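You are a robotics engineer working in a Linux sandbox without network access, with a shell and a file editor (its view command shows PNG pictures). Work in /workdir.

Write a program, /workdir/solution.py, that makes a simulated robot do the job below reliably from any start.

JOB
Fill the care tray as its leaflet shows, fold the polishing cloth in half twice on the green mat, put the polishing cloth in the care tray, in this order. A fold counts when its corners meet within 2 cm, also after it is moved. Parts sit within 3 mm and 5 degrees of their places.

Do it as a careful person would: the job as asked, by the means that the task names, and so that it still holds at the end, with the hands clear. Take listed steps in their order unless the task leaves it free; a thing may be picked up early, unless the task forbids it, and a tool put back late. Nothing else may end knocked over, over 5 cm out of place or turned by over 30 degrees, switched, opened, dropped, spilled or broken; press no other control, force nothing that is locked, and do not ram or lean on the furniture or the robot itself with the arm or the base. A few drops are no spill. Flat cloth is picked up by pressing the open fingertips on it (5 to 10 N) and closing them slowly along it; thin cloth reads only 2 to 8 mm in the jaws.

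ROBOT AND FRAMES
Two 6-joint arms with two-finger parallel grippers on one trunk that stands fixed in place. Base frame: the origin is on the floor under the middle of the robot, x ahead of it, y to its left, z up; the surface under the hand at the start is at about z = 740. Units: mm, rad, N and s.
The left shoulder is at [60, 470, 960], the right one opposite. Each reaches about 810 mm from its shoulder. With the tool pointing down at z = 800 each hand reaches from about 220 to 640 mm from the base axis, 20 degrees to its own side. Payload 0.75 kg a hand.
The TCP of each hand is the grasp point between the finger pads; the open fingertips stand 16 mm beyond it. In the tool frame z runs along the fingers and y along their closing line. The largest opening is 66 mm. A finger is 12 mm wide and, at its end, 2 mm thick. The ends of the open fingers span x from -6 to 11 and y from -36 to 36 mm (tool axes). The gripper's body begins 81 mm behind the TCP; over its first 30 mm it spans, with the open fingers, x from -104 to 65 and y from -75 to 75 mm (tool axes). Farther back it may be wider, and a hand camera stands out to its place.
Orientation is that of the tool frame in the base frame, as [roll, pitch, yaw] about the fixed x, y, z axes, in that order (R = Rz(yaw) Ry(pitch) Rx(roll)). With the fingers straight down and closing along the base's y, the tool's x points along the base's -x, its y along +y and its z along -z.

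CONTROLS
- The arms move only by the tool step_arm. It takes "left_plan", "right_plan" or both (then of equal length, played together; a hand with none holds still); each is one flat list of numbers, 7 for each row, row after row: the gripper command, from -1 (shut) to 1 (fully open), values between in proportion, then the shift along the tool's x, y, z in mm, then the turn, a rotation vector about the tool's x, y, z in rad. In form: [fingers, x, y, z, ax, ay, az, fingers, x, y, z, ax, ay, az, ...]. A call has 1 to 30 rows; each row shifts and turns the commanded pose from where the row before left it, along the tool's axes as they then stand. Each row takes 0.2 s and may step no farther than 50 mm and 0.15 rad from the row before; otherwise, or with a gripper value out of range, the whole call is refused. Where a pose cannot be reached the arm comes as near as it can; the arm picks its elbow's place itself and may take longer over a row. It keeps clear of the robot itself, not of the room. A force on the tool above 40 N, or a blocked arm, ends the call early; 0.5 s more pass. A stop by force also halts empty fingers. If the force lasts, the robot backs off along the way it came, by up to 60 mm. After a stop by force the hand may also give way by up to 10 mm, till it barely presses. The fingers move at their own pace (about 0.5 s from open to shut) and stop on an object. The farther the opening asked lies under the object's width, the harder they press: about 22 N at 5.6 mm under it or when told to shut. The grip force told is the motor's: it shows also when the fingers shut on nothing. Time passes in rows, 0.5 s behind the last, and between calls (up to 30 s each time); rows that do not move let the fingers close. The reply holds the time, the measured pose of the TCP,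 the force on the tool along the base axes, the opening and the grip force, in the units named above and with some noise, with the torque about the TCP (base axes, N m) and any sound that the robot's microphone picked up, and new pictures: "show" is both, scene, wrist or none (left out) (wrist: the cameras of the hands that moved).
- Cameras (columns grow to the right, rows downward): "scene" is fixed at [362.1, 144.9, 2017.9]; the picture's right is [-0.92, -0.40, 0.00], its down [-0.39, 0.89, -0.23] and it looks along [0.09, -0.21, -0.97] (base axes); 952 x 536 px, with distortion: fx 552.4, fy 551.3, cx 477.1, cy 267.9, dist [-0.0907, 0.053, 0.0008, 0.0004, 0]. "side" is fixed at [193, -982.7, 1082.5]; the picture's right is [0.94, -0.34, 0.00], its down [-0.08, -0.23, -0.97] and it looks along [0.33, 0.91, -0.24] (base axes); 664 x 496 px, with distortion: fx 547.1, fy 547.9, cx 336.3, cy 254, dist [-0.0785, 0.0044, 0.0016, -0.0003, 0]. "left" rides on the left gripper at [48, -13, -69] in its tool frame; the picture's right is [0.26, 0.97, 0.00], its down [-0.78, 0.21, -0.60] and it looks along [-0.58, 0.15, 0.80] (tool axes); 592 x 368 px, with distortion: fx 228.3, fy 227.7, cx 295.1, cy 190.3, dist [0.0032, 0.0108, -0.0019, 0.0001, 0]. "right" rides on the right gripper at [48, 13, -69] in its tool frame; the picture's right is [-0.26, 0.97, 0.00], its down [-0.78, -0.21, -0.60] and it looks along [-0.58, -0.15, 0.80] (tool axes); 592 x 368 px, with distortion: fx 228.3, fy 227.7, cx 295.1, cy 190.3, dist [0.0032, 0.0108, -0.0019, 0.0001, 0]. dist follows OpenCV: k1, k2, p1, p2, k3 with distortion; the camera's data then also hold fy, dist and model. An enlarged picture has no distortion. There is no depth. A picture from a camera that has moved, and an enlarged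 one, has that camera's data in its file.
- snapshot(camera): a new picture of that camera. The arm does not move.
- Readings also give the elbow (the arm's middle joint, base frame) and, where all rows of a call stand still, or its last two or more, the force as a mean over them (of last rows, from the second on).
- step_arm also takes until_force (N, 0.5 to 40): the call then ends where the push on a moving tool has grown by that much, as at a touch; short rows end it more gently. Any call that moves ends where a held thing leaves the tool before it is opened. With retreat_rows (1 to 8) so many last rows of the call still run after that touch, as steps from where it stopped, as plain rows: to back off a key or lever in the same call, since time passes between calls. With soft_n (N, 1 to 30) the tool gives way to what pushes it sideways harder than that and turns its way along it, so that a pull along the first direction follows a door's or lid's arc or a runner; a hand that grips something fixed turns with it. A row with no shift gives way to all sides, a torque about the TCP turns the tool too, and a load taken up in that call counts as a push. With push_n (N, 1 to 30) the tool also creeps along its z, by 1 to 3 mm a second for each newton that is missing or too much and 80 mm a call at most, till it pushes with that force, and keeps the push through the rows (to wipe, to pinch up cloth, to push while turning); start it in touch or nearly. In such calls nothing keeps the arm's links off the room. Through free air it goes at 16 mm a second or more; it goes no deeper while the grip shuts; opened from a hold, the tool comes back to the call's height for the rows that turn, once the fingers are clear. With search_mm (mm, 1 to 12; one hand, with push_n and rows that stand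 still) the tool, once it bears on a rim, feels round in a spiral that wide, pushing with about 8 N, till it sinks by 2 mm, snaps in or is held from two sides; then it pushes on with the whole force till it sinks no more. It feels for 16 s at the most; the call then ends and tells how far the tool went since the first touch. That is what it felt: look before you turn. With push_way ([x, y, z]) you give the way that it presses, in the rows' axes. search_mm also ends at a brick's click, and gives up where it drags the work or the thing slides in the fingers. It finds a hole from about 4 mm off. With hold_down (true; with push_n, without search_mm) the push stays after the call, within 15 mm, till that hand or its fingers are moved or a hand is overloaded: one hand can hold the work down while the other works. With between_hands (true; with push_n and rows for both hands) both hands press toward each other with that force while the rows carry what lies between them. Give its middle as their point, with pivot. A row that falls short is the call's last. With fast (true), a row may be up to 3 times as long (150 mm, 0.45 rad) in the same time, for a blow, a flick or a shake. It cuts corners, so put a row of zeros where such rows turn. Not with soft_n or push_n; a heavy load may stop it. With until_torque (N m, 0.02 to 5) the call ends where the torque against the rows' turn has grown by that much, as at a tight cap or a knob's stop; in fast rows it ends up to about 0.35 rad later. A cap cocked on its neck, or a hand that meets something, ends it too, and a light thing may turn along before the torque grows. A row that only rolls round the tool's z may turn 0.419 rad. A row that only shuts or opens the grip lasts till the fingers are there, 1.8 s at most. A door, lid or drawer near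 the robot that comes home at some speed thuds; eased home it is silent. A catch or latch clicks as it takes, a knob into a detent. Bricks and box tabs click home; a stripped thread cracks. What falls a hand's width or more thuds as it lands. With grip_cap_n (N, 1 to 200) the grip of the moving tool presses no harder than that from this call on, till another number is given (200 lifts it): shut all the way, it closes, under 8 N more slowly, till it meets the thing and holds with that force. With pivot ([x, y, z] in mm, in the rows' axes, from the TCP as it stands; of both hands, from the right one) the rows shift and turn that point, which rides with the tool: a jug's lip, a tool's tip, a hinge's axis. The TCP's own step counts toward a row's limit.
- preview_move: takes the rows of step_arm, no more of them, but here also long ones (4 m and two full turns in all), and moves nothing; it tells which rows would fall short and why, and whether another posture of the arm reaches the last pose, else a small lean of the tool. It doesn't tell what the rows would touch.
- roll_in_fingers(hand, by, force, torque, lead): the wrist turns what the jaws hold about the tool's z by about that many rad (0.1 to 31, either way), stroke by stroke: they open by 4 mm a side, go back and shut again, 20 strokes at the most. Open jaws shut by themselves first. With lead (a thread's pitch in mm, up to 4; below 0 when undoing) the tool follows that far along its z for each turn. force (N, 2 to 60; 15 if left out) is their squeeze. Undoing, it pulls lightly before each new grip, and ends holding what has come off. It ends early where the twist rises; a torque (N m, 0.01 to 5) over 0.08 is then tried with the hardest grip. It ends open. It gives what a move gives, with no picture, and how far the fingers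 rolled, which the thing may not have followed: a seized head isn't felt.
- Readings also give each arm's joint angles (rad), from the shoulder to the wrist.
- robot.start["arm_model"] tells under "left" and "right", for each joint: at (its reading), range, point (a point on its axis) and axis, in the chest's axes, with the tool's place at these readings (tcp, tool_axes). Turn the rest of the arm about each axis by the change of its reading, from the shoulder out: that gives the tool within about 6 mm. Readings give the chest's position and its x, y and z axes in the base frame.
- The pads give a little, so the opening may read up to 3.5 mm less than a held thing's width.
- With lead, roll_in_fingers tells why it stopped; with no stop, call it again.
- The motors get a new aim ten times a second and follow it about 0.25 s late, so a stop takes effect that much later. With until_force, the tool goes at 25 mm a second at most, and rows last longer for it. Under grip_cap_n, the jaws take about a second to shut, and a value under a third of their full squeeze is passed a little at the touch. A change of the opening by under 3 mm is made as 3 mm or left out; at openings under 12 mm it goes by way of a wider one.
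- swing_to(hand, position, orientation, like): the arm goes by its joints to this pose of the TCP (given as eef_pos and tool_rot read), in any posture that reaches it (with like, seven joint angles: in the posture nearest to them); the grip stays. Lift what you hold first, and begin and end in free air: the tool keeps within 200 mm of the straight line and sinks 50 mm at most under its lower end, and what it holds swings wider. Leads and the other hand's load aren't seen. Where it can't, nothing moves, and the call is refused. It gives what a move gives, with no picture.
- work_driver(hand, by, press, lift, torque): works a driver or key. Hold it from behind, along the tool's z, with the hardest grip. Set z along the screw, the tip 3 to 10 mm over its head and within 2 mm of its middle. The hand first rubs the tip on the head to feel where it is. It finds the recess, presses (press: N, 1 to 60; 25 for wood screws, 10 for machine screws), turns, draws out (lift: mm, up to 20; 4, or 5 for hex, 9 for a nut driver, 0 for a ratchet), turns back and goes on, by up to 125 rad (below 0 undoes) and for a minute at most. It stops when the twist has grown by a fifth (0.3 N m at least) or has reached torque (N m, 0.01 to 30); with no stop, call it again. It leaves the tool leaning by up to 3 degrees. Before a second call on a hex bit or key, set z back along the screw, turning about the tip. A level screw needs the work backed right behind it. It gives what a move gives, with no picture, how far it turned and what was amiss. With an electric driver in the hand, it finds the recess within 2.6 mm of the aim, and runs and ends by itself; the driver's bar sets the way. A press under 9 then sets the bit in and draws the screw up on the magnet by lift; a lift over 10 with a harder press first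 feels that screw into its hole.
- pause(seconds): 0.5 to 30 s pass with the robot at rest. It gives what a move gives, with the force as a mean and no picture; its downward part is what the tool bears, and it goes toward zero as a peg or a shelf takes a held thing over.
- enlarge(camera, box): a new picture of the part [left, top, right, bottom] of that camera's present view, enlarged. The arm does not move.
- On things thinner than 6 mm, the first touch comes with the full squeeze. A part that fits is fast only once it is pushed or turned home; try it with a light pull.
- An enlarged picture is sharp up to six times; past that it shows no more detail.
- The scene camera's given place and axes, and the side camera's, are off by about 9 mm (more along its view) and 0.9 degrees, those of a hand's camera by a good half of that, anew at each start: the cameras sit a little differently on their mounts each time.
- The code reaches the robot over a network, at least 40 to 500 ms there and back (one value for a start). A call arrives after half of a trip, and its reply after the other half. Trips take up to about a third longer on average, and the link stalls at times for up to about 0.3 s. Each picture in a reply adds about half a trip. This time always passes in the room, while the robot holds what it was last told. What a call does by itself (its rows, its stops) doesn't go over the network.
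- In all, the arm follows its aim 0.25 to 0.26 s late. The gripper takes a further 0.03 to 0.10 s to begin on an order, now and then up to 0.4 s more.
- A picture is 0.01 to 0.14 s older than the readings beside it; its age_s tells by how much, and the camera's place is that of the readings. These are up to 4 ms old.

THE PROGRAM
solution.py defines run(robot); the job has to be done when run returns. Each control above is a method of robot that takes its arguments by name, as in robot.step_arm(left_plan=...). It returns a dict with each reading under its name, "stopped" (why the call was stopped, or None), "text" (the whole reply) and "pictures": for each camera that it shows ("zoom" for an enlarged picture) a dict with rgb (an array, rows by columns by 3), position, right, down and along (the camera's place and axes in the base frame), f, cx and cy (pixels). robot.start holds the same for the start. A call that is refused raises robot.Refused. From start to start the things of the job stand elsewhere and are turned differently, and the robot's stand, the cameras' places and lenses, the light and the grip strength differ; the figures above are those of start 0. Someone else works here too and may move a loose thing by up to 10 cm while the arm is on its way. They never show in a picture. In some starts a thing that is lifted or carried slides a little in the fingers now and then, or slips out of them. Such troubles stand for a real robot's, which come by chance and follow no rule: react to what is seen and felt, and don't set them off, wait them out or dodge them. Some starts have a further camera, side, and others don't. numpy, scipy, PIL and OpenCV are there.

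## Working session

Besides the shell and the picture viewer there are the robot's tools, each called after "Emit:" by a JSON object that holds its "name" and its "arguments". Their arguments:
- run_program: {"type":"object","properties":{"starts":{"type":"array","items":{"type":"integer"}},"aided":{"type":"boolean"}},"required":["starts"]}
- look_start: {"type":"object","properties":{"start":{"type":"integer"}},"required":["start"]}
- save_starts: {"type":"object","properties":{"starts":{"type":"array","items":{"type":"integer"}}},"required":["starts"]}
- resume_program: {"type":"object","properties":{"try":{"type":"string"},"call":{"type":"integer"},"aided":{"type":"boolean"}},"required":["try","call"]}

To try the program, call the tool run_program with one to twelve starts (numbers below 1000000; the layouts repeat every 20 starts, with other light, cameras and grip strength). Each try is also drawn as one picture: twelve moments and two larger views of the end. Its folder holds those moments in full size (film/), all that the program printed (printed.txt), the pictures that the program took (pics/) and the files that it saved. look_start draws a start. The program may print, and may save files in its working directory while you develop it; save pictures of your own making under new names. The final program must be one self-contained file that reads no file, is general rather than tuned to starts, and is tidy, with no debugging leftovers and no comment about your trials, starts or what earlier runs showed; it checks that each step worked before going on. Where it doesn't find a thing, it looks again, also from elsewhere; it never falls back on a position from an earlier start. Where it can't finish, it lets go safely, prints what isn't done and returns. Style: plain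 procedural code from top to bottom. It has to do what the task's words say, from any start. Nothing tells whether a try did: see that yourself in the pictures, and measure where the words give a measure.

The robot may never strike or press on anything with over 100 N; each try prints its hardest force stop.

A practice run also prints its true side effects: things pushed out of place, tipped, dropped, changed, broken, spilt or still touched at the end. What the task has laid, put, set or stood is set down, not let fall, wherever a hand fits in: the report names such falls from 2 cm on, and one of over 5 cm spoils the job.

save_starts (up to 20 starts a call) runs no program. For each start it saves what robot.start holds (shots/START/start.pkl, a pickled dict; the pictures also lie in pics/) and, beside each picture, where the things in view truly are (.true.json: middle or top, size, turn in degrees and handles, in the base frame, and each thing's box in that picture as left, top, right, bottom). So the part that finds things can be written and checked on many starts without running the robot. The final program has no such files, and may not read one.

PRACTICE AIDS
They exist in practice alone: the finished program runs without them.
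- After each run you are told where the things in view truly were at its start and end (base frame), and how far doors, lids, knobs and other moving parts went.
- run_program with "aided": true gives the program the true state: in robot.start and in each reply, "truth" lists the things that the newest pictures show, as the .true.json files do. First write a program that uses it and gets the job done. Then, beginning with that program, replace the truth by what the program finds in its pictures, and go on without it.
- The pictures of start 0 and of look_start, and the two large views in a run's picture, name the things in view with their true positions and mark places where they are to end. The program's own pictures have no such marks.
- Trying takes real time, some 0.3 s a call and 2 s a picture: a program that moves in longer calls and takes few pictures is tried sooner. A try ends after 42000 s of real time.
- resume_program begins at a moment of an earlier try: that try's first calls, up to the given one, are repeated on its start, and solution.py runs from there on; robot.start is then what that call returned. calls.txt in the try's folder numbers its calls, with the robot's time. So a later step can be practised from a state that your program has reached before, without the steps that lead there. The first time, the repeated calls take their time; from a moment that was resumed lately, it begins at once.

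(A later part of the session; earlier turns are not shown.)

Emit:
{"name": "run_program", "arguments": {"starts": [813,814,815,816,817,818,819,821,822,823,824,825]}}

```text
start 813: the program ran to its end; ended at 889 s after 363 calls; force stops 0; side effects: none; picture: runs/146_start813/film.png
truly, at the start (base frame, mm): polish tin middle [644.0, 268.0, 758.0], turned -165.0 degrees; oil bottle middle [691.0, 182.0, 784.0], turned -3.0 degrees; wax brush middle [467.0, 283.0, 781.0], turned -112.0 degrees; beech touch up pen middle [550.0, 220.0, 792.0], turned -90.0 degrees; white touch up pen middle [550.0, 300.0, 792.0], turned -90.0 degrees; beech filler stick middle [400.0, 352.0, 770.0], turned -49.0 degrees; white filler stick middle [613.0, 350.0, 770.0], turned -53.0 degrees; polishing cloth middle [528.0, -30.0, 744.0], its own corners [[375.0, 96.0, 743.0], [394.0, -181.0, 743.0], [679.0, -148.0, 743.0], [664.0, 108.0, 743.0]], 94% lying open; green mat top [520.0, -15.0, 742.0], turned -90.0 degrees; care tray top [576.0, -320.0, 744.0], turned -90.0 degrees; care tray middle [520.0, -320.0, 755.0], turned -90.0 degrees; small drawer box middle [620.0, 580.0, 762.0], turned -90.0 degrees
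truly, at the end (base frame, mm): polish tin middle [399.0, -253.0, 764.0], turned -156.0 degrees; oil bottle middle [447.0, -301.0, 790.0], turned -89.0 degrees; wax brush middle [382.0, -315.0, 787.0], turned -173.0 degrees; beech touch up pen middle [451.0, -356.0, 794.0], turned -124.0 degrees; white touch up pen middle [449.0, -401.0, 794.0], turned -124.0 degrees; beech filler stick middle [395.0, -357.0, 776.0], turned -90.0 degrees; white filler stick middle [396.0, -400.0, 776.0], turned -90.0 degrees; polishing cloth middle [574.0, -327.0, 748.0], its own corners [[643.0, -388.0, 752.0], [645.0, -387.0, 745.0], [641.0, -396.0, 747.0], [641.0, -396.0, 750.0]], 27% lying open; green mat top [520.0, -15.0, 742.0], turned -90.0 degrees; care tray top [576.0, -320.0, 744.0], turned -90.0 degrees; riser side middle [415.0, -630.0, 780.0], turned 90.0 degrees; riser divider middle [485.0, -630.0, 780.0], turned 90.0 degrees; riser side middle [555.0, -630.0, 780.0], turned 90.0 degrees; care tray middle [520.0, -320.0, 755.0], turned -90.0 degrees; small drawer box middle [620.0, 580.0, 762.0], turned -90.0 degrees
The parts and the folded cloth are in the tray.

start 814: the program ran to its end; ended at 698 s after 352 calls; force stops 0; side effects: none; picture: runs/146_start814/film.png
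truly, at the start (base frame, mm): polish tin middle [573.0, 430.0, 758.0], turned -13.0 degrees; oil bottle middle [645.0, 304.0, 784.0], turned -62.0 degrees; wax brush middle [319.0, 343.0, 781.0], turned 25.0 degrees; beech touch up pen middle [500.0, 270.0, 792.0], turned -90.0 degrees; white touch up pen middle [500.0, 350.0, 792.0], turned -90.0 degrees; beech filler stick middle [429.0, 344.0, 770.0], turned -62.0 degrees; white filler stick middle [434.0, 264.0, 770.0], turned -61.0 degrees; polishing cloth middle [485.0, 64.0, 744.0], its own corners [[332.0, 191.0, 743.0], [351.0, -87.0, 743.0], [636.0, -53.0, 743.0], [621.0, 202.0, 743.0]], 94% lying open; green mat top [470.0, 35.0, 742.0], turned -90.0 degrees; care tray top [526.0, -270.0, 744.0], turned -90.0 degrees; care tray middle [470.0, -270.0, 755.0], turned -90.0 degrees; small drawer box middle [570.0, 630.0, 762.0], turned -90.0 degrees
truly, at the end (base frame, mm): polish tin middle [347.0, -205.0, 764.0], turned -95.0 degrees; oil bottle middle [397.0, -249.0, 790.0], turned -133.0 degrees; wax brush middle [332.0, -266.0, 787.0], turned -87.0 degrees; beech touch up pen middle [400.0, -304.0, 794.0], turned -145.0 degrees; white touch up pen middle [401.0, -350.0, 794.0], turned -141.0 degrees; beech filler stick middle [344.0, -306.0, 776.0], turned -90.0 degrees; white filler stick middle [344.0, -350.0, 776.0], turned -90.0 degrees; polishing cloth middle [529.0, -275.0, 748.0], its own corners [[593.0, -338.0, 752.0], [592.0, -347.0, 745.0], [591.0, -350.0, 747.0], [591.0, -345.0, 750.0]], 26% lying open; green mat top [470.0, 35.0, 742.0], turned -90.0 degrees; care tray top [526.0, -270.0, 744.0], turned -90.0 degrees; riser side middle [365.0, -580.0, 780.0], turned 90.0 degrees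; riser divider middle [435.0, -580.0, 780.0], turned 90.0 degrees; riser side middle [505.0, -580.0, 780.0], turned 90.0 degrees; small drawer box middle [570.0, 630.0, 762.0], turned -90.0 degrees; care tray middle [470.0, -270.0, 755.0], turned -90.0 degrees
The parts and the folded cloth are in the tray.

start 815: the program ran to its end; ended at 682 s after 348 calls; force stops 0; side effects: none; picture: runs/146_start815/film.png
truly, at the start (base frame, mm): polish tin middle [390.0, 294.0, 758.0], turned 108.0 degrees; oil bottle middle [647.0, 421.0, 784.0], turned -108.0 degrees; wax brush middle [400.0, 411.0, 781.0], turned 1.0 degrees; beech touch up pen middle [550.0, 270.0, 792.0], turned -90.0 degrees; white touch up pen middle [550.0, 350.0, 792.0], turned -90.0 degrees; beech filler stick middle [559.0, 443.0, 770.0], turned -35.0 degrees; white filler stick middle [465.0, 431.0, 770.0], turned -3.0 degrees; polishing cloth middle [518.0, 74.0, 744.0], its own corners [[364.0, 198.0, 743.0], [387.0, -79.0, 743.0], [671.0, -41.0, 743.0], [651.0, 214.0, 743.0]], 94% lying open; green mat top [520.0, 35.0, 742.0], turned -90.0 degrees; care tray top [576.0, -270.0, 744.0], turned -90.0 degrees; care tray middle [520.0, -270.0, 755.0], turned -90.0 degrees
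truly, at the end (base frame, mm): polish tin middle [399.0, -204.0, 764.0], turned 92.0 degrees; oil bottle middle [447.0, -249.0, 790.0], turned 167.0 degrees; wax brush middle [382.0, -265.0, 787.0], turned -85.0 degrees; beech touch up pen middle [450.0, -305.0, 794.0], turned -145.0 degrees; white touch up pen middle [450.0, -350.0, 794.0], turned -132.0 degrees; beech filler stick middle [394.0, -306.0, 776.0], turned -90.0 degrees; white filler stick middle [395.0, -350.0, 776.0], turned -90.0 degrees; polishing cloth middle [579.0, -274.0, 748.0], its own corners [[643.0, -336.0, 752.0], [650.0, -340.0, 745.0], [649.0, -343.0, 747.0], [641.0, -342.0, 749.0]], 27% lying open; green mat top [520.0, 35.0, 742.0], turned -90.0 degrees; care tray top [576.0, -270.0, 744.0], turned -90.0 degrees; riser side middle [415.0, -580.0, 780.0], turned 90.0 degrees; riser divider middle [485.0, -580.0, 780.0], turned 90.0 degrees; riser side middle [555.0, -580.0, 780.0], turned 90.0 degrees; small drawer box middle [620.0, 630.0, 762.0], turned -90.0 degrees
The parts and the folded cloth are in the tray.

start 816: the program ran to its end; ended at 716 s after 352 calls; force stops 0; side effects: none; picture: runs/146_start816/film.png
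truly, at the start (base frame, mm): polish tin middle [367.0, 373.0, 758.0], turned 59.0 degrees; oil bottle middle [636.0, 326.0, 784.0], turned 17.0 degrees; wax brush middle [593.0, 218.0, 781.0], turned -108.0 degrees; beech touch up pen middle [500.0, 220.0, 792.0], turned -90.0 degrees; white touch up pen middle [500.0, 300.0, 792.0], turned -90.0 degrees; beech filler stick middle [320.0, 290.0, 770.0], turned 153.0 degrees; white filler stick middle [435.0, 240.0, 770.0], turned 122.0 degrees; polishing cloth middle [474.0, -17.0, 744.0], its own corners [[310.0, 94.0, 743.0], [356.0, -180.0, 743.0], [636.0, -119.0, 743.0], [595.0, 134.0, 743.0]], 94% lying open; green mat top [470.0, -15.0, 742.0], turned -90.0 degrees; care tray top [526.0, -320.0, 744.0], turned -90.0 degrees; care tray middle [470.0, -320.0, 755.0], turned -90.0 degrees
truly, at the end (base frame, mm): polish tin middle [349.0, -254.0, 764.0], turned 0.0 degrees; oil bottle middle [398.0, -299.0, 790.0], turned -55.0 degrees; wax brush middle [334.0, -316.0, 787.0], turned 177.0 degrees; beech touch up pen middle [401.0, -356.0, 794.0], turned -134.0 degrees; white touch up pen middle [400.0, -401.0, 794.0], turned -142.0 degrees; beech filler stick middle [346.0, -356.0, 776.0], turned 90.0 degrees; white filler stick middle [346.0, -400.0, 776.0], turned 88.0 degrees; polishing cloth middle [526.0, -329.0, 748.0], its own corners [[594.0, -391.0, 752.0], [590.0, -401.0, 745.0], [589.0, -402.0, 747.0], [593.0, -396.0, 751.0]], 25% lying open; green mat top [470.0, -15.0, 742.0], turned -90.0 degrees; care tray top [527.0, -321.0, 744.0], turned -90.0 degrees; riser side middle [365.0, -630.0, 780.0], turned 90.0 degrees; riser divider middle [435.0, -630.0, 780.0], turned 90.0 degrees;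 riser side middle [505.0, -630.0, 780.0], turned 90.0 degrees; small drawer box middle [570.0, 580.0, 762.0], turned -90.0 degrees; care tray middle [471.0, -321.0, 755.0], turned -90.0 degrees
The parts and the folded cloth are in the tray.

start 817: the program ran to its end; ended at 737 s after 357 calls; force stops 0; side effects: none; picture: runs/146_start817/film.png
truly, at the start (base frame, mm): polish tin middle [586.0, 193.0, 758.0], turned 14.0 degrees; oil bottle middle [493.0, 372.0, 784.0], turned 22.0 degrees; wax brush middle [314.0, 228.0, 781.0], turned 89.0 degrees; beech touch up pen middle [500.0, 220.0, 792.0], turned -90.0 degrees; white touch up pen middle [500.0, 300.0, 792.0], turned -90.0 degrees; beech filler stick middle [328.0, 274.0, 770.0], turned 31.0 degrees; white filler stick middle [617.0, 317.0, 770.0], turned -164.0 degrees; polishing cloth middle [460.0, -15.0, 744.0], its own corners [[307.0, 110.0, 743.0], [327.0, -166.0, 743.0], [612.0, -131.0, 743.0], [595.0, 123.0, 743.0]], 94% lying open; green mat top [470.0, -15.0, 742.0], turned -90.0 degrees; care tray top [526.0, -320.0, 744.0], turned -90.0 degrees; care tray middle [470.0, -320.0, 755.0], turned -90.0 degrees; small drawer box middle [570.0, 580.0, 762.0], turned -90.0 degrees
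truly, at the end (base frame, mm): polish tin middle [347.0, -254.0, 764.0], turned -16.0 degrees; oil bottle middle [397.0, -300.0, 790.0], turned -58.0 degrees; wax brush middle [332.0, -317.0, 787.0], turned 68.0 degrees; beech touch up pen middle [401.0, -355.0, 794.0], turned -100.0 degrees; white touch up pen middle [400.0, -401.0, 794.0], turned -123.0 degrees; beech filler stick middle [345.0, -356.0, 776.0], turned 90.0 degrees; white filler stick middle [345.0, -400.0, 776.0], turned 89.0 degrees; polishing cloth middle [526.0, -324.0, 748.0], its own corners [[592.0, -391.0, 751.0], [587.0, -391.0, 745.0], [587.0, -398.0, 747.0], [589.0, -396.0, 749.0]], 27% lying open; green mat top [470.0, -15.0, 742.0], turned -90.0 degrees; care tray top [526.0, -320.0, 744.0], turned -90.0 degrees; riser side middle [365.0, -630.0, 780.0], turned 90.0 degrees; riser divider middle [435.0, -630.0, 780.0], turned 90.0 degrees; riser side middle [505.0, -630.0, 780.0], turned 90.0 degrees; care tray middle [470.0, -320.0, 755.0], turned -90.0 degrees; small drawer box middle [570.0, 580.0, 762.0], turned -90.0 degrees
The parts and the folded cloth are in the tray.

start 818: the program ran to its end; ended at 680 s after 349 calls; force stops 0; side effects: none; picture: runs/146_start818/film.png
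truly, at the start (base frame, mm): polish tin middle [388.0, 251.0, 758.0], turned -76.0 degrees; oil bottle middle [570.0, 280.0, 784.0], turned 42.0 degrees; wax brush middle [352.0, 337.0, 781.0], turned -122.0 degrees; beech touch up pen middle [500.0, 220.0, 792.0], turned -90.0 degrees; white touch up pen middle [500.0, 300.0, 792.0], turned -90.0 degrees; beech filler stick middle [466.0, 256.0, 770.0], turned 161.0 degrees; white filler stick middle [566.0, 382.0, 770.0], turned -94.0 degrees; polishing cloth middle [467.0, 8.0, 744.0], its own corners [[305.0, 122.0, 743.0], [346.0, -153.0, 743.0], [627.0, -97.0, 743.0], [591.0, 157.0, 743.0]], 94% lying open; green mat top [470.0, -15.0, 742.0], turned -90.0 degrees; care tray top [526.0, -320.0, 744.0], turned -90.0 degrees; care tray middle [470.0, -320.0, 755.0], turned -90.0 degrees; small drawer box middle [570.0, 580.0, 762.0], turned -90.0 degrees
truly, at the end (base frame, mm): polish tin middle [348.0, -254.0, 764.0], turned -123.0 degrees; oil bottle middle [397.0, -299.0, 790.0], turned 40.0 degrees; wax brush middle [332.0, -316.0, 787.0], turned 158.0 degrees; beech touch up pen middle [400.0, -355.0, 794.0], turned -146.0 degrees; white touch up pen middle [401.0, -400.0, 794.0], turned -129.0 degrees; beech filler stick middle [346.0, -356.0, 776.0], turned 90.0 degrees; white filler stick middle [345.0, -400.0, 776.0], turned -92.0 degrees; polishing cloth middle [527.0, -328.0, 750.0], its own corners [[591.0, -391.0, 758.0], [592.0, -397.0, 746.0], [589.0, -400.0, 749.0], [588.0, -396.0, 757.0]], 25% lying open; green mat top [470.0, -15.0, 742.0], turned -90.0 degrees; care tray top [526.0, -320.0, 744.0], turned -90.0 degrees; riser side middle [365.0, -630.0, 780.0], turned 90.0 degrees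; riser divider middle [435.0, -630.0, 780.0], turned 90.0 degrees; riser side middle [505.0, -630.0, 780.0], turned 90.0 degrees; small drawer box middle [570.0, 580.0, 762.0], turned -90.0 degrees; care tray middle [470.0, -320.0, 755.0], turned -90.0 degrees
The parts and the folded cloth are in the tray.

start 819: the program ran to its end; ended at 727 s after 360 calls; force stops 0; side effects: none; picture: runs/146_start819/film.png
truly, at the start (base frame, mm): polish tin middle [301.0, 336.0, 758.0], turned -161.0 degrees; oil bottle middle [398.0, 210.0, 784.0], turned 29.0 degrees; wax brush middle [608.0, 234.0, 781.0], turned -42.0 degrees; beech touch up pen middle [500.0, 220.0, 792.0], turned -90.0 degrees; white touch up pen middle [500.0, 300.0, 792.0], turned -90.0 degrees; beech filler stick middle [388.0, 344.0, 770.0], turned -55.0 degrees; white filler stick middle [283.0, 258.0, 770.0], turned 85.0 degrees; polishing cloth middle [479.0, -24.0, 744.0], its own corners [[330.0, 107.0, 743.0], [341.0, -171.0, 743.0], [627.0, -146.0, 743.0], [619.0, 110.0, 743.0]], 95% lying open; green mat top [470.0, -15.0, 742.0], turned -90.0 degrees; care tray top [526.0, -320.0, 744.0], turned -90.0 degrees; care tray middle [470.0, -320.0, 755.0], turned -90.0 degrees; small drawer box middle [570.0, 580.0, 762.0], turned -90.0 degrees
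truly, at the end (base frame, mm): polish tin middle [347.0, -255.0, 764.0], turned 175.0 degrees; oil bottle middle [396.0, -301.0, 790.0], turned -31.0 degrees; wax brush middle [332.0, -316.0, 787.0], turned -127.0 degrees; beech touch up pen middle [399.0, -355.0, 794.0], turned -136.0 degrees; white touch up pen middle [399.0, -401.0, 794.0], turned -135.0 degrees; beech filler stick middle [344.0, -357.0, 776.0], turned -90.0 degrees; white filler stick middle [345.0, -400.0, 776.0], turned -91.0 degrees; polishing cloth middle [523.0, -327.0, 750.0], its own corners [[590.0, -387.0, 758.0], [591.0, -396.0, 746.0], [588.0, -398.0, 749.0], [587.0, -394.0, 757.0]], 26% lying open; green mat top [470.0, -15.0, 742.0], turned -90.0 degrees; care tray top [526.0, -320.0, 744.0], turned -90.0 degrees; riser side middle [365.0, -630.0, 780.0], turned 90.0 degrees; riser divider middle [435.0, -630.0, 780.0], turned 90.0 degrees; riser side middle [505.0, -630.0, 780.0], turned 90.0 degrees; care tray middle [470.0, -320.0, 755.0], turned -90.0 degrees; small drawer box middle [570.0, 580.0, 762.0], turned -90.0 degrees
Trying again: the white stick slipped out of the left hand.
The parts and the folded cloth are in the tray.

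start 821: the program ran to its end; ended at 833 s after 344 calls; force stops 0; side effects: none; picture: runs/146_start821/film.png
truly, at the start (base frame, mm): polish tin middle [390.0, 226.0, 758.0], turned -56.0 degrees; oil bottle middle [627.0, 172.0, 784.0], turned 140.0 degrees; wax brush middle [643.0, 236.0, 781.0], turned -105.0 degrees; beech touch up pen middle [500.0, 170.0, 792.0], turned -90.0 degrees; white touch up pen middle [500.0, 250.0, 792.0], turned -90.0 degrees; beech filler stick middle [301.0, 187.0, 770.0], turned 121.0 degrees; white filler stick middle [412.0, 150.0, 770.0], turned -106.0 degrees; polishing cloth middle [482.0, -29.0, 744.0], its own corners [[330.0, 98.0, 743.0], [348.0, -179.0, 743.0], [633.0, -147.0, 743.0], [618.0, 108.0, 743.0]], 94% lying open; green mat top [470.0, -65.0, 742.0], turned -90.0 degrees; care tray top [526.0, -370.0, 744.0], turned -90.0 degrees; small drawer box middle [570.0, 530.0, 762.0], turned -90.0 degrees
truly, at the end (base frame, mm): polish tin middle [347.0, -306.0, 764.0], turned -101.0 degrees; oil bottle middle [396.0, -350.0, 790.0], turned 62.0 degrees; wax brush middle [333.0, -366.0, 787.0], turned 167.0 degrees; beech touch up pen middle [399.0, -406.0, 794.0], turned -128.0 degrees; white touch up pen middle [399.0, -451.0, 794.0], turned -113.0 degrees; beech filler stick middle [345.0, -407.0, 776.0], turned 90.0 degrees; white filler stick middle [346.0, -451.0, 776.0], turned -90.0 degrees; polishing cloth middle [523.0, -376.0, 748.0], its own corners [[589.0, -441.0, 751.0], [588.0, -445.0, 745.0], [584.0, -449.0, 748.0], [588.0, -447.0, 749.0]], 27% lying open; green mat top [470.0, -65.0, 742.0], turned -90.0 degrees; care tray top [526.0, -370.0, 744.0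], turned -90.0 degrees; riser side middle [365.0, -680.0, 780.0], turned 90.0 degrees; riser divider middle [435.0, -680.0, 780.0], turned 90.0 degrees; riser side middle [505.0, -680.0, 780.0], turned 90.0 degrees; care tray middle [470.0, -370.0, 755.0], turned -90.0 degrees; small drawer box middle [570.0, 530.0, 762.0], turned -90.0 degrees
The parts and the folded cloth are in the tray.

start 822: the program ran to its end; ended at 691 s after 354 calls; force stops 0; side effects: none; picture: runs/146_start822/film.png
truly, at the start (base frame, mm): polish tin middle [659.0, 257.0, 758.0], turned -84.0 degrees; oil bottle middle [431.0, 317.0, 784.0], turned -110.0 degrees; wax brush middle [576.0, 201.0, 781.0], turned 81.0 degrees; beech touch up pen middle [500.0, 220.0, 792.0], turned -90.0 degrees; white touch up pen middle [500.0, 300.0, 792.0], turned -90.0 degrees; beech filler stick middle [585.0, 294.0, 770.0], turned -67.0 degrees; white filler stick middle [360.0, 213.0, 770.0], turned 85.0 degrees; polishing cloth middle [479.0, -26.0, 745.0], its own corners [[321.0, 93.0, 743.0], [353.0, -183.0, 743.0], [636.0, -136.0, 743.0], [608.0, 118.0, 743.0]], 94% lying open; green mat top [470.0, -15.0, 742.0], turned -90.0 degrees; care tray top [526.0, -320.0, 744.0], turned -90.0 degrees; small drawer box middle [570.0, 580.0, 762.0], turned -90.0 degrees; care tray middle [470.0, -320.0, 755.0], turned -90.0 degrees
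truly, at the end (base frame, mm): polish tin middle [348.0, -255.0, 764.0], turned -128.0 degrees; oil bottle middle [397.0, -301.0, 790.0], turned -176.0 degrees; wax brush middle [332.0, -316.0, 787.0], turned 44.0 degrees; beech touch up pen middle [400.0, -355.0, 794.0], turned -131.0 degrees; white touch up pen middle [400.0, -401.0, 794.0], turned -132.0 degrees; beech filler stick middle [345.0, -357.0, 776.0], turned -89.0 degrees; white filler stick middle [345.0, -401.0, 776.0], turned 89.0 degrees; polishing cloth middle [527.0, -332.0, 748.0], its own corners [[591.0, -389.0, 752.0], [596.0, -404.0, 745.0], [595.0, -406.0, 746.0], [583.0, -405.0, 750.0]], 27% lying open; green mat top [470.0, -15.0, 742.0], turned -90.0 degrees; care tray top [526.0, -320.0, 744.0], turned -90.0 degrees; riser side middle [365.0, -630.0, 780.0], turned 90.0 degrees; riser divider middle [435.0, -630.0, 780.0], turned 90.0 degrees; riser side middle [505.0, -630.0, 780.0], turned 90.0 degrees; care tray middle [470.0, -321.0, 755.0], turned -90.0 degrees; small drawer box middle [570.0, 580.0, 762.0], turned -90.0 degrees
The parts and the folded cloth are in the tray.

start 823: the program ran to its end; ended at 757 s after 360 calls; force stops 0; side effects: none; picture: runs/146_start823/film.png
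truly, at the start (base frame, mm): polish tin middle [368.0, 330.0, 758.0], turned -145.0 degrees; oil bottle middle [591.0, 291.0, 784.0], turned 178.0 degrees; wax brush middle [396.0, 414.0, 781.0], turned 82.0 degrees; beech touch up pen middle [500.0, 270.0, 792.0], turned -90.0 degrees; white touch up pen middle [500.0, 350.0, 792.0], turned -90.0 degrees; beech filler stick middle [426.0, 256.0, 770.0], turned -60.0 degrees; white filler stick middle [314.0, 255.0, 770.0], turned 44.0 degrees; polishing cloth middle [479.0, 44.0, 744.0], its own corners [[339.0, 185.0, 743.0], [331.0, -93.0, 743.0], [618.0, -88.0, 743.0], [627.0, 168.0, 743.0]], 94% lying open; green mat top [470.0, 35.0, 742.0], turned -90.0 degrees; care tray top [526.0, -270.0, 744.0], turned -90.0 degrees; care tray middle [470.0, -270.0, 755.0], turned -90.0 degrees
truly, at the end (base frame, mm): polish tin middle [347.0, -205.0, 764.0], turned 165.0 degrees; oil bottle middle [395.0, -249.0, 790.0], turned 119.0 degrees; wax brush middle [333.0, -264.0, 787.0], turned -13.0 degrees; beech touch up pen middle [400.0, -305.0, 794.0], turned -129.0 degrees; white touch up pen middle [400.0, -350.0, 794.0], turned -126.0 degrees; beech filler stick middle [344.0, -306.0, 776.0], turned -90.0 degrees; white filler stick middle [345.0, -350.0, 776.0], turned 90.0 degrees; polishing cloth middle [525.0, -280.0, 750.0], its own corners [[590.0, -343.0, 762.0], [589.0, -352.0, 745.0], [584.0, -353.0, 746.0], [587.0, -347.0, 762.0]], 25% lying open; green mat top [470.0, 35.0, 742.0], turned -90.0 degrees; care tray top [526.0, -270.0, 744.0], turned -90.0 degrees; riser side middle [365.0, -580.0, 780.0], turned 90.0 degrees; riser divider middle [435.0, -580.0, 780.0], turned 90.0 degrees; riser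 side middle [505.0, -580.0, 780.0], turned 90.0 degrees; small drawer box middle [570.0, 630.0, 762.0], turned -90.0 degrees; care tray middle [470.0, -270.0, 755.0], turned -90.0 degrees
Trying again: the polish tin slipped out of the right hand.
The parts and the folded cloth are in the tray.

start 824: the program ran to its end; ended at 715 s after 348 calls; force stops 0; side effects: none; picture: runs/146_start824/film.png
truly, at the start (base frame, mm): polish tin middle [411.0, 280.0, 758.0], turned -16.0 degrees; oil bottle middle [305.0, 204.0, 784.0], turned 141.0 degrees; wax brush middle [626.0, 303.0, 781.0], turned -102.0 degrees; beech touch up pen middle [500.0, 220.0, 792.0], turned -90.0 degrees; white touch up pen middle [500.0, 300.0, 792.0], turned -90.0 degrees; beech filler stick middle [534.0, 290.0, 770.0], turned -53.0 degrees; white filler stick middle [345.0, 358.0, 770.0], turned 68.0 degrees; polishing cloth middle [478.0, -18.0, 744.0], its own corners [[334.0, 118.0, 743.0], [335.0, -160.0, 743.0], [621.0, -145.0, 743.0], [622.0, 111.0, 743.0]], 94% lying open; green mat top [470.0, -15.0, 742.0], turned -90.0 degrees; care tray top [526.0, -320.0, 744.0], turned -90.0 degrees; care tray middle [470.0, -320.0, 755.0], turned -90.0 degrees
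truly, at the end (base frame, mm): polish tin middle [348.0, -255.0, 764.0], turned -65.0 degrees; oil bottle middle [396.0, -301.0, 790.0], turned 107.0 degrees; wax brush middle [333.0, -315.0, 787.0], turned 174.0 degrees; beech touch up pen middle [400.0, -356.0, 794.0], turned -128.0 degrees; white touch up pen middle [401.0, -401.0, 794.0], turned -147.0 degrees; beech filler stick middle [345.0, -357.0, 776.0], turned -89.0 degrees; white filler stick middle [345.0, -401.0, 776.0], turned 90.0 degrees; polishing cloth middle [525.0, -328.0, 748.0], its own corners [[586.0, -395.0, 751.0], [593.0, -396.0, 746.0], [587.0, -402.0, 747.0], [586.0, -398.0, 749.0]], 26% lying open; green mat top [470.0, -15.0, 742.0], turned -90.0 degrees; care tray top [526.0, -320.0, 744.0], turned -90.0 degrees; riser side middle [365.0, -630.0, 780.0], turned 90.0 degrees; riser divider middle [435.0, -630.0, 780.0], turned 90.0 degrees; riser side middle [505.0, -630.0, 780.0], turned 90.0 degrees; small drawer box middle [570.0, 580.0, 762.0], turned -90.0 degrees; care tray middle [470.0, -320.0, 755.0], turned -90.0 degrees
The parts and the folded cloth are in the tray.

start 825: the program ran to its end; ended at 715 s after 362 calls; force stops 0; side effects: none; picture: runs/146_start825/film.png
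truly, at the start (base frame, mm): polish tin middle [612.0, 318.0, 758.0], turned -7.0 degrees; oil bottle middle [294.0, 393.0, 784.0], turned -30.0 degrees; wax brush middle [376.0, 254.0, 781.0], turned -67.0 degrees; beech touch up pen middle [450.0, 220.0, 792.0], turned -90.0 degrees; white touch up pen middle [450.0, 300.0, 792.0], turned -90.0 degrees; beech filler stick middle [528.0, 281.0, 770.0], turned -44.0 degrees; white filler stick middle [427.0, 367.0, 770.0], turned -178.0 degrees; polishing cloth middle [425.0, -5.0, 744.0], its own corners [[283.0, 133.0, 743.0], [280.0, -144.0, 743.0], [566.0, -134.0, 743.0], [571.0, 121.0, 743.0]], 93% lying open; green mat top [420.0, -15.0, 742.0], turned -90.0 degrees; care tray top [476.0, -320.0, 744.0], turned -90.0 degrees; care tray middle [420.0, -320.0, 755.0], turned -90.0 degrees
truly, at the end (base frame, mm): polish tin middle [297.0, -255.0, 764.0], turned -70.0 degrees; oil bottle middle [347.0, -300.0, 790.0], turned -138.0 degrees; wax brush middle [282.0, -318.0, 787.0], turned -149.0 degrees; beech touch up pen middle [349.0, -356.0, 794.0], turned -130.0 degrees; white touch up pen middle [349.0, -401.0, 794.0], turned -147.0 degrees; beech filler stick middle [294.0, -357.0, 776.0], turned -90.0 degrees; white filler stick middle [295.0, -401.0, 776.0], turned 89.0 degrees; polishing cloth middle [472.0, -328.0, 748.0], its own corners [[541.0, -390.0, 751.0], [540.0, -396.0, 746.0], [538.0, -398.0, 746.0], [539.0, -396.0, 749.0]], 27% lying open; green mat top [420.0, -15.0, 742.0], turned -90.0 degrees; care tray top [476.0, -320.0, 744.0], turned -90.0 degrees; riser side middle [315.0, -630.0, 780.0], turned 90.0 degrees; riser divider middle [385.0, -630.0, 780.0], turned 90.0 degrees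; riser side middle [455.0, -630.0, 780.0], turned 90.0 degrees; small drawer box middle [520.0, 580.0, 762.0], turned -90.0 degrees; care tray middle [420.0, -320.0, 755.0], turned -90.0 degrees; riser back middle [615.0, -710.0, 780.0], turned -90.0 degrees
The parts and the folded cloth are in the tray.
```

```bash
cd /workdir && cat > m146.py <<'E'
import numpy as np, itertools
H=np.array([(-121,66),(-73,20),(-136,4),(-69,-35),(-69,-80),(-124,-36),(-124,-80)])
D={
813:((520,-320),[(399,-253),(447,-301),(382,-315),(451,-356),(449,-401),(395,-357),(396,-400)],[[643,-388,752],[645,-387,745],[641,-396,747],[641,-396,750]]),
814:((470,-270),[(347,-205),(397,-249),(332,-266),(400,-304),(401,-350),(344,-306),(344,-350)],[[593,-338,752],[592,-347,745],[591,-350,747],[591,-345,750]]),
815:((520,-270),[(399,-204),(447,-249),(382,-265),(450,-305),(450,-350),(394,-306),(395,-350)],[[643,-336,752],[650,-340,745],[649,-343,747],[641,-342,749]]),
816:((471,-321),[(349,-254),(398,-299),(334,-316),(401,-356),(400,-401),(346,-356),(346,-400)],[[594,-391,752],[590,-401,745],[589,-402,747],[593,-396,751]]),
817:((470,-320),[(347,-254),(397,-300),(332,-317),(401,-355),(400,-401),(345,-356),(345,-400)],[[592,-391,751],[587,-391,745],[587,-398,747],[589,-396,749]]),
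818:((470,-320),[(348,-254),(397,-299),(332,-316),(400,-355),(401,-400),(346,-356),(345,-400)],[[591,-391,758],[592,-397,746],[589,-400,749],[588,-396,757]]),
819:((470,-320),[(347,-255),(396,-301),(332,-316),(399,-355),(399,-401),(344,-357),(345,-400)],[[590,-387,758],[591,-396,746],[588,-398,749],[587,-394,757]]),
821:((470,-370),[(347,-306),(396,-350),(333,-366),(399,-406),(399,-451),(345,-407),(346,-451)],[[589,-441,751],[588,-445,745],[584,-449,748],[588,-447,749]]),
822:((470,-321),[(348,-255),(397,-301),(332,-316),(400,-355),(400,-401),(345,-357),(345,-401)],[[591,-389,752],[596,-404,745],[595,-406,746],[583,-405,750]]),
823:((470,-270),[(347,-205),(395,-249),(333,-264),(400,-305),(400,-350),(344,-306),(345,-350)],[[590,-343,762],[589,-352,745],[584,-353,746],[587,-347,762]]),
824:((470,-320),[(348,-255),(396,-301),(333,-315),(400,-356),(401,-401),(345,-357),(345,-401)],[[586,-395,751],[593,-396,746],[587,-402,747],[586,-398,749]]),
825:((420,-320),[(297,-255),(347,-300),(282,-318),(349,-356),(349,-401),(294,-357),(295,-401)],[[541,-390,751],[540,-396,746],[538,-398,746],[539,-396,749]]),
}
for s,(t,p,c) in D.items():
    off=np.linalg.norm(np.array(p)-np.array(t)-H,axis=1); c=np.array(c,float)
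    print(s,'parts max %.1f'%off.max(),'corners 3D %.1f'%max(np.linalg.norm(a-b) for a,b in itertools.combinations(c,2)),'2D %.1f'%max(np.linalg.norm((a-b)[:2]) for a,b in itertools.combinations(c,2)))
E
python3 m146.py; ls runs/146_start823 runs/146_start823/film
```

```text
813 parts max 2.2 corners 3D 11.0 2D 9.8
814 parts max 2.2 corners 3D 13.2 2D 12.2
815 parts max 2.2 corners 3D 10.7 2D 9.2
816 parts max 2.0 corners 3D 13.1 2D 12.1
817 parts max 2.2 corners 3D 9.5 2D 8.6
818 parts max 2.0 corners 3D 13.5 2D 9.2
819 parts max 2.2 corners 3D 15.0 2D 11.2
821 parts max 2.8 corners 3D 9.9 2D 9.4
822 parts max 2.2 corners 3D 18.5 2D 17.9
823 parts max 2.2 corners 3D 19.8 2D 11.7
824 parts max 1.4 corners 3D 8.7 2D 8.5
825 parts max 2.8 corners 3D 9.9 2D 8.5
runs/146_start823:
calls.txt
film
film.png
pics
printed.txt
solution.py

runs/146_start823/film:
00_0s.png
01_26s.png
02_76s.png
03_130s.png
04_188s.png
05_269s.png
06_338s.png
07_466s.png
08_615s.png
09_659s.png
10_692s.png
11_757s.png
```

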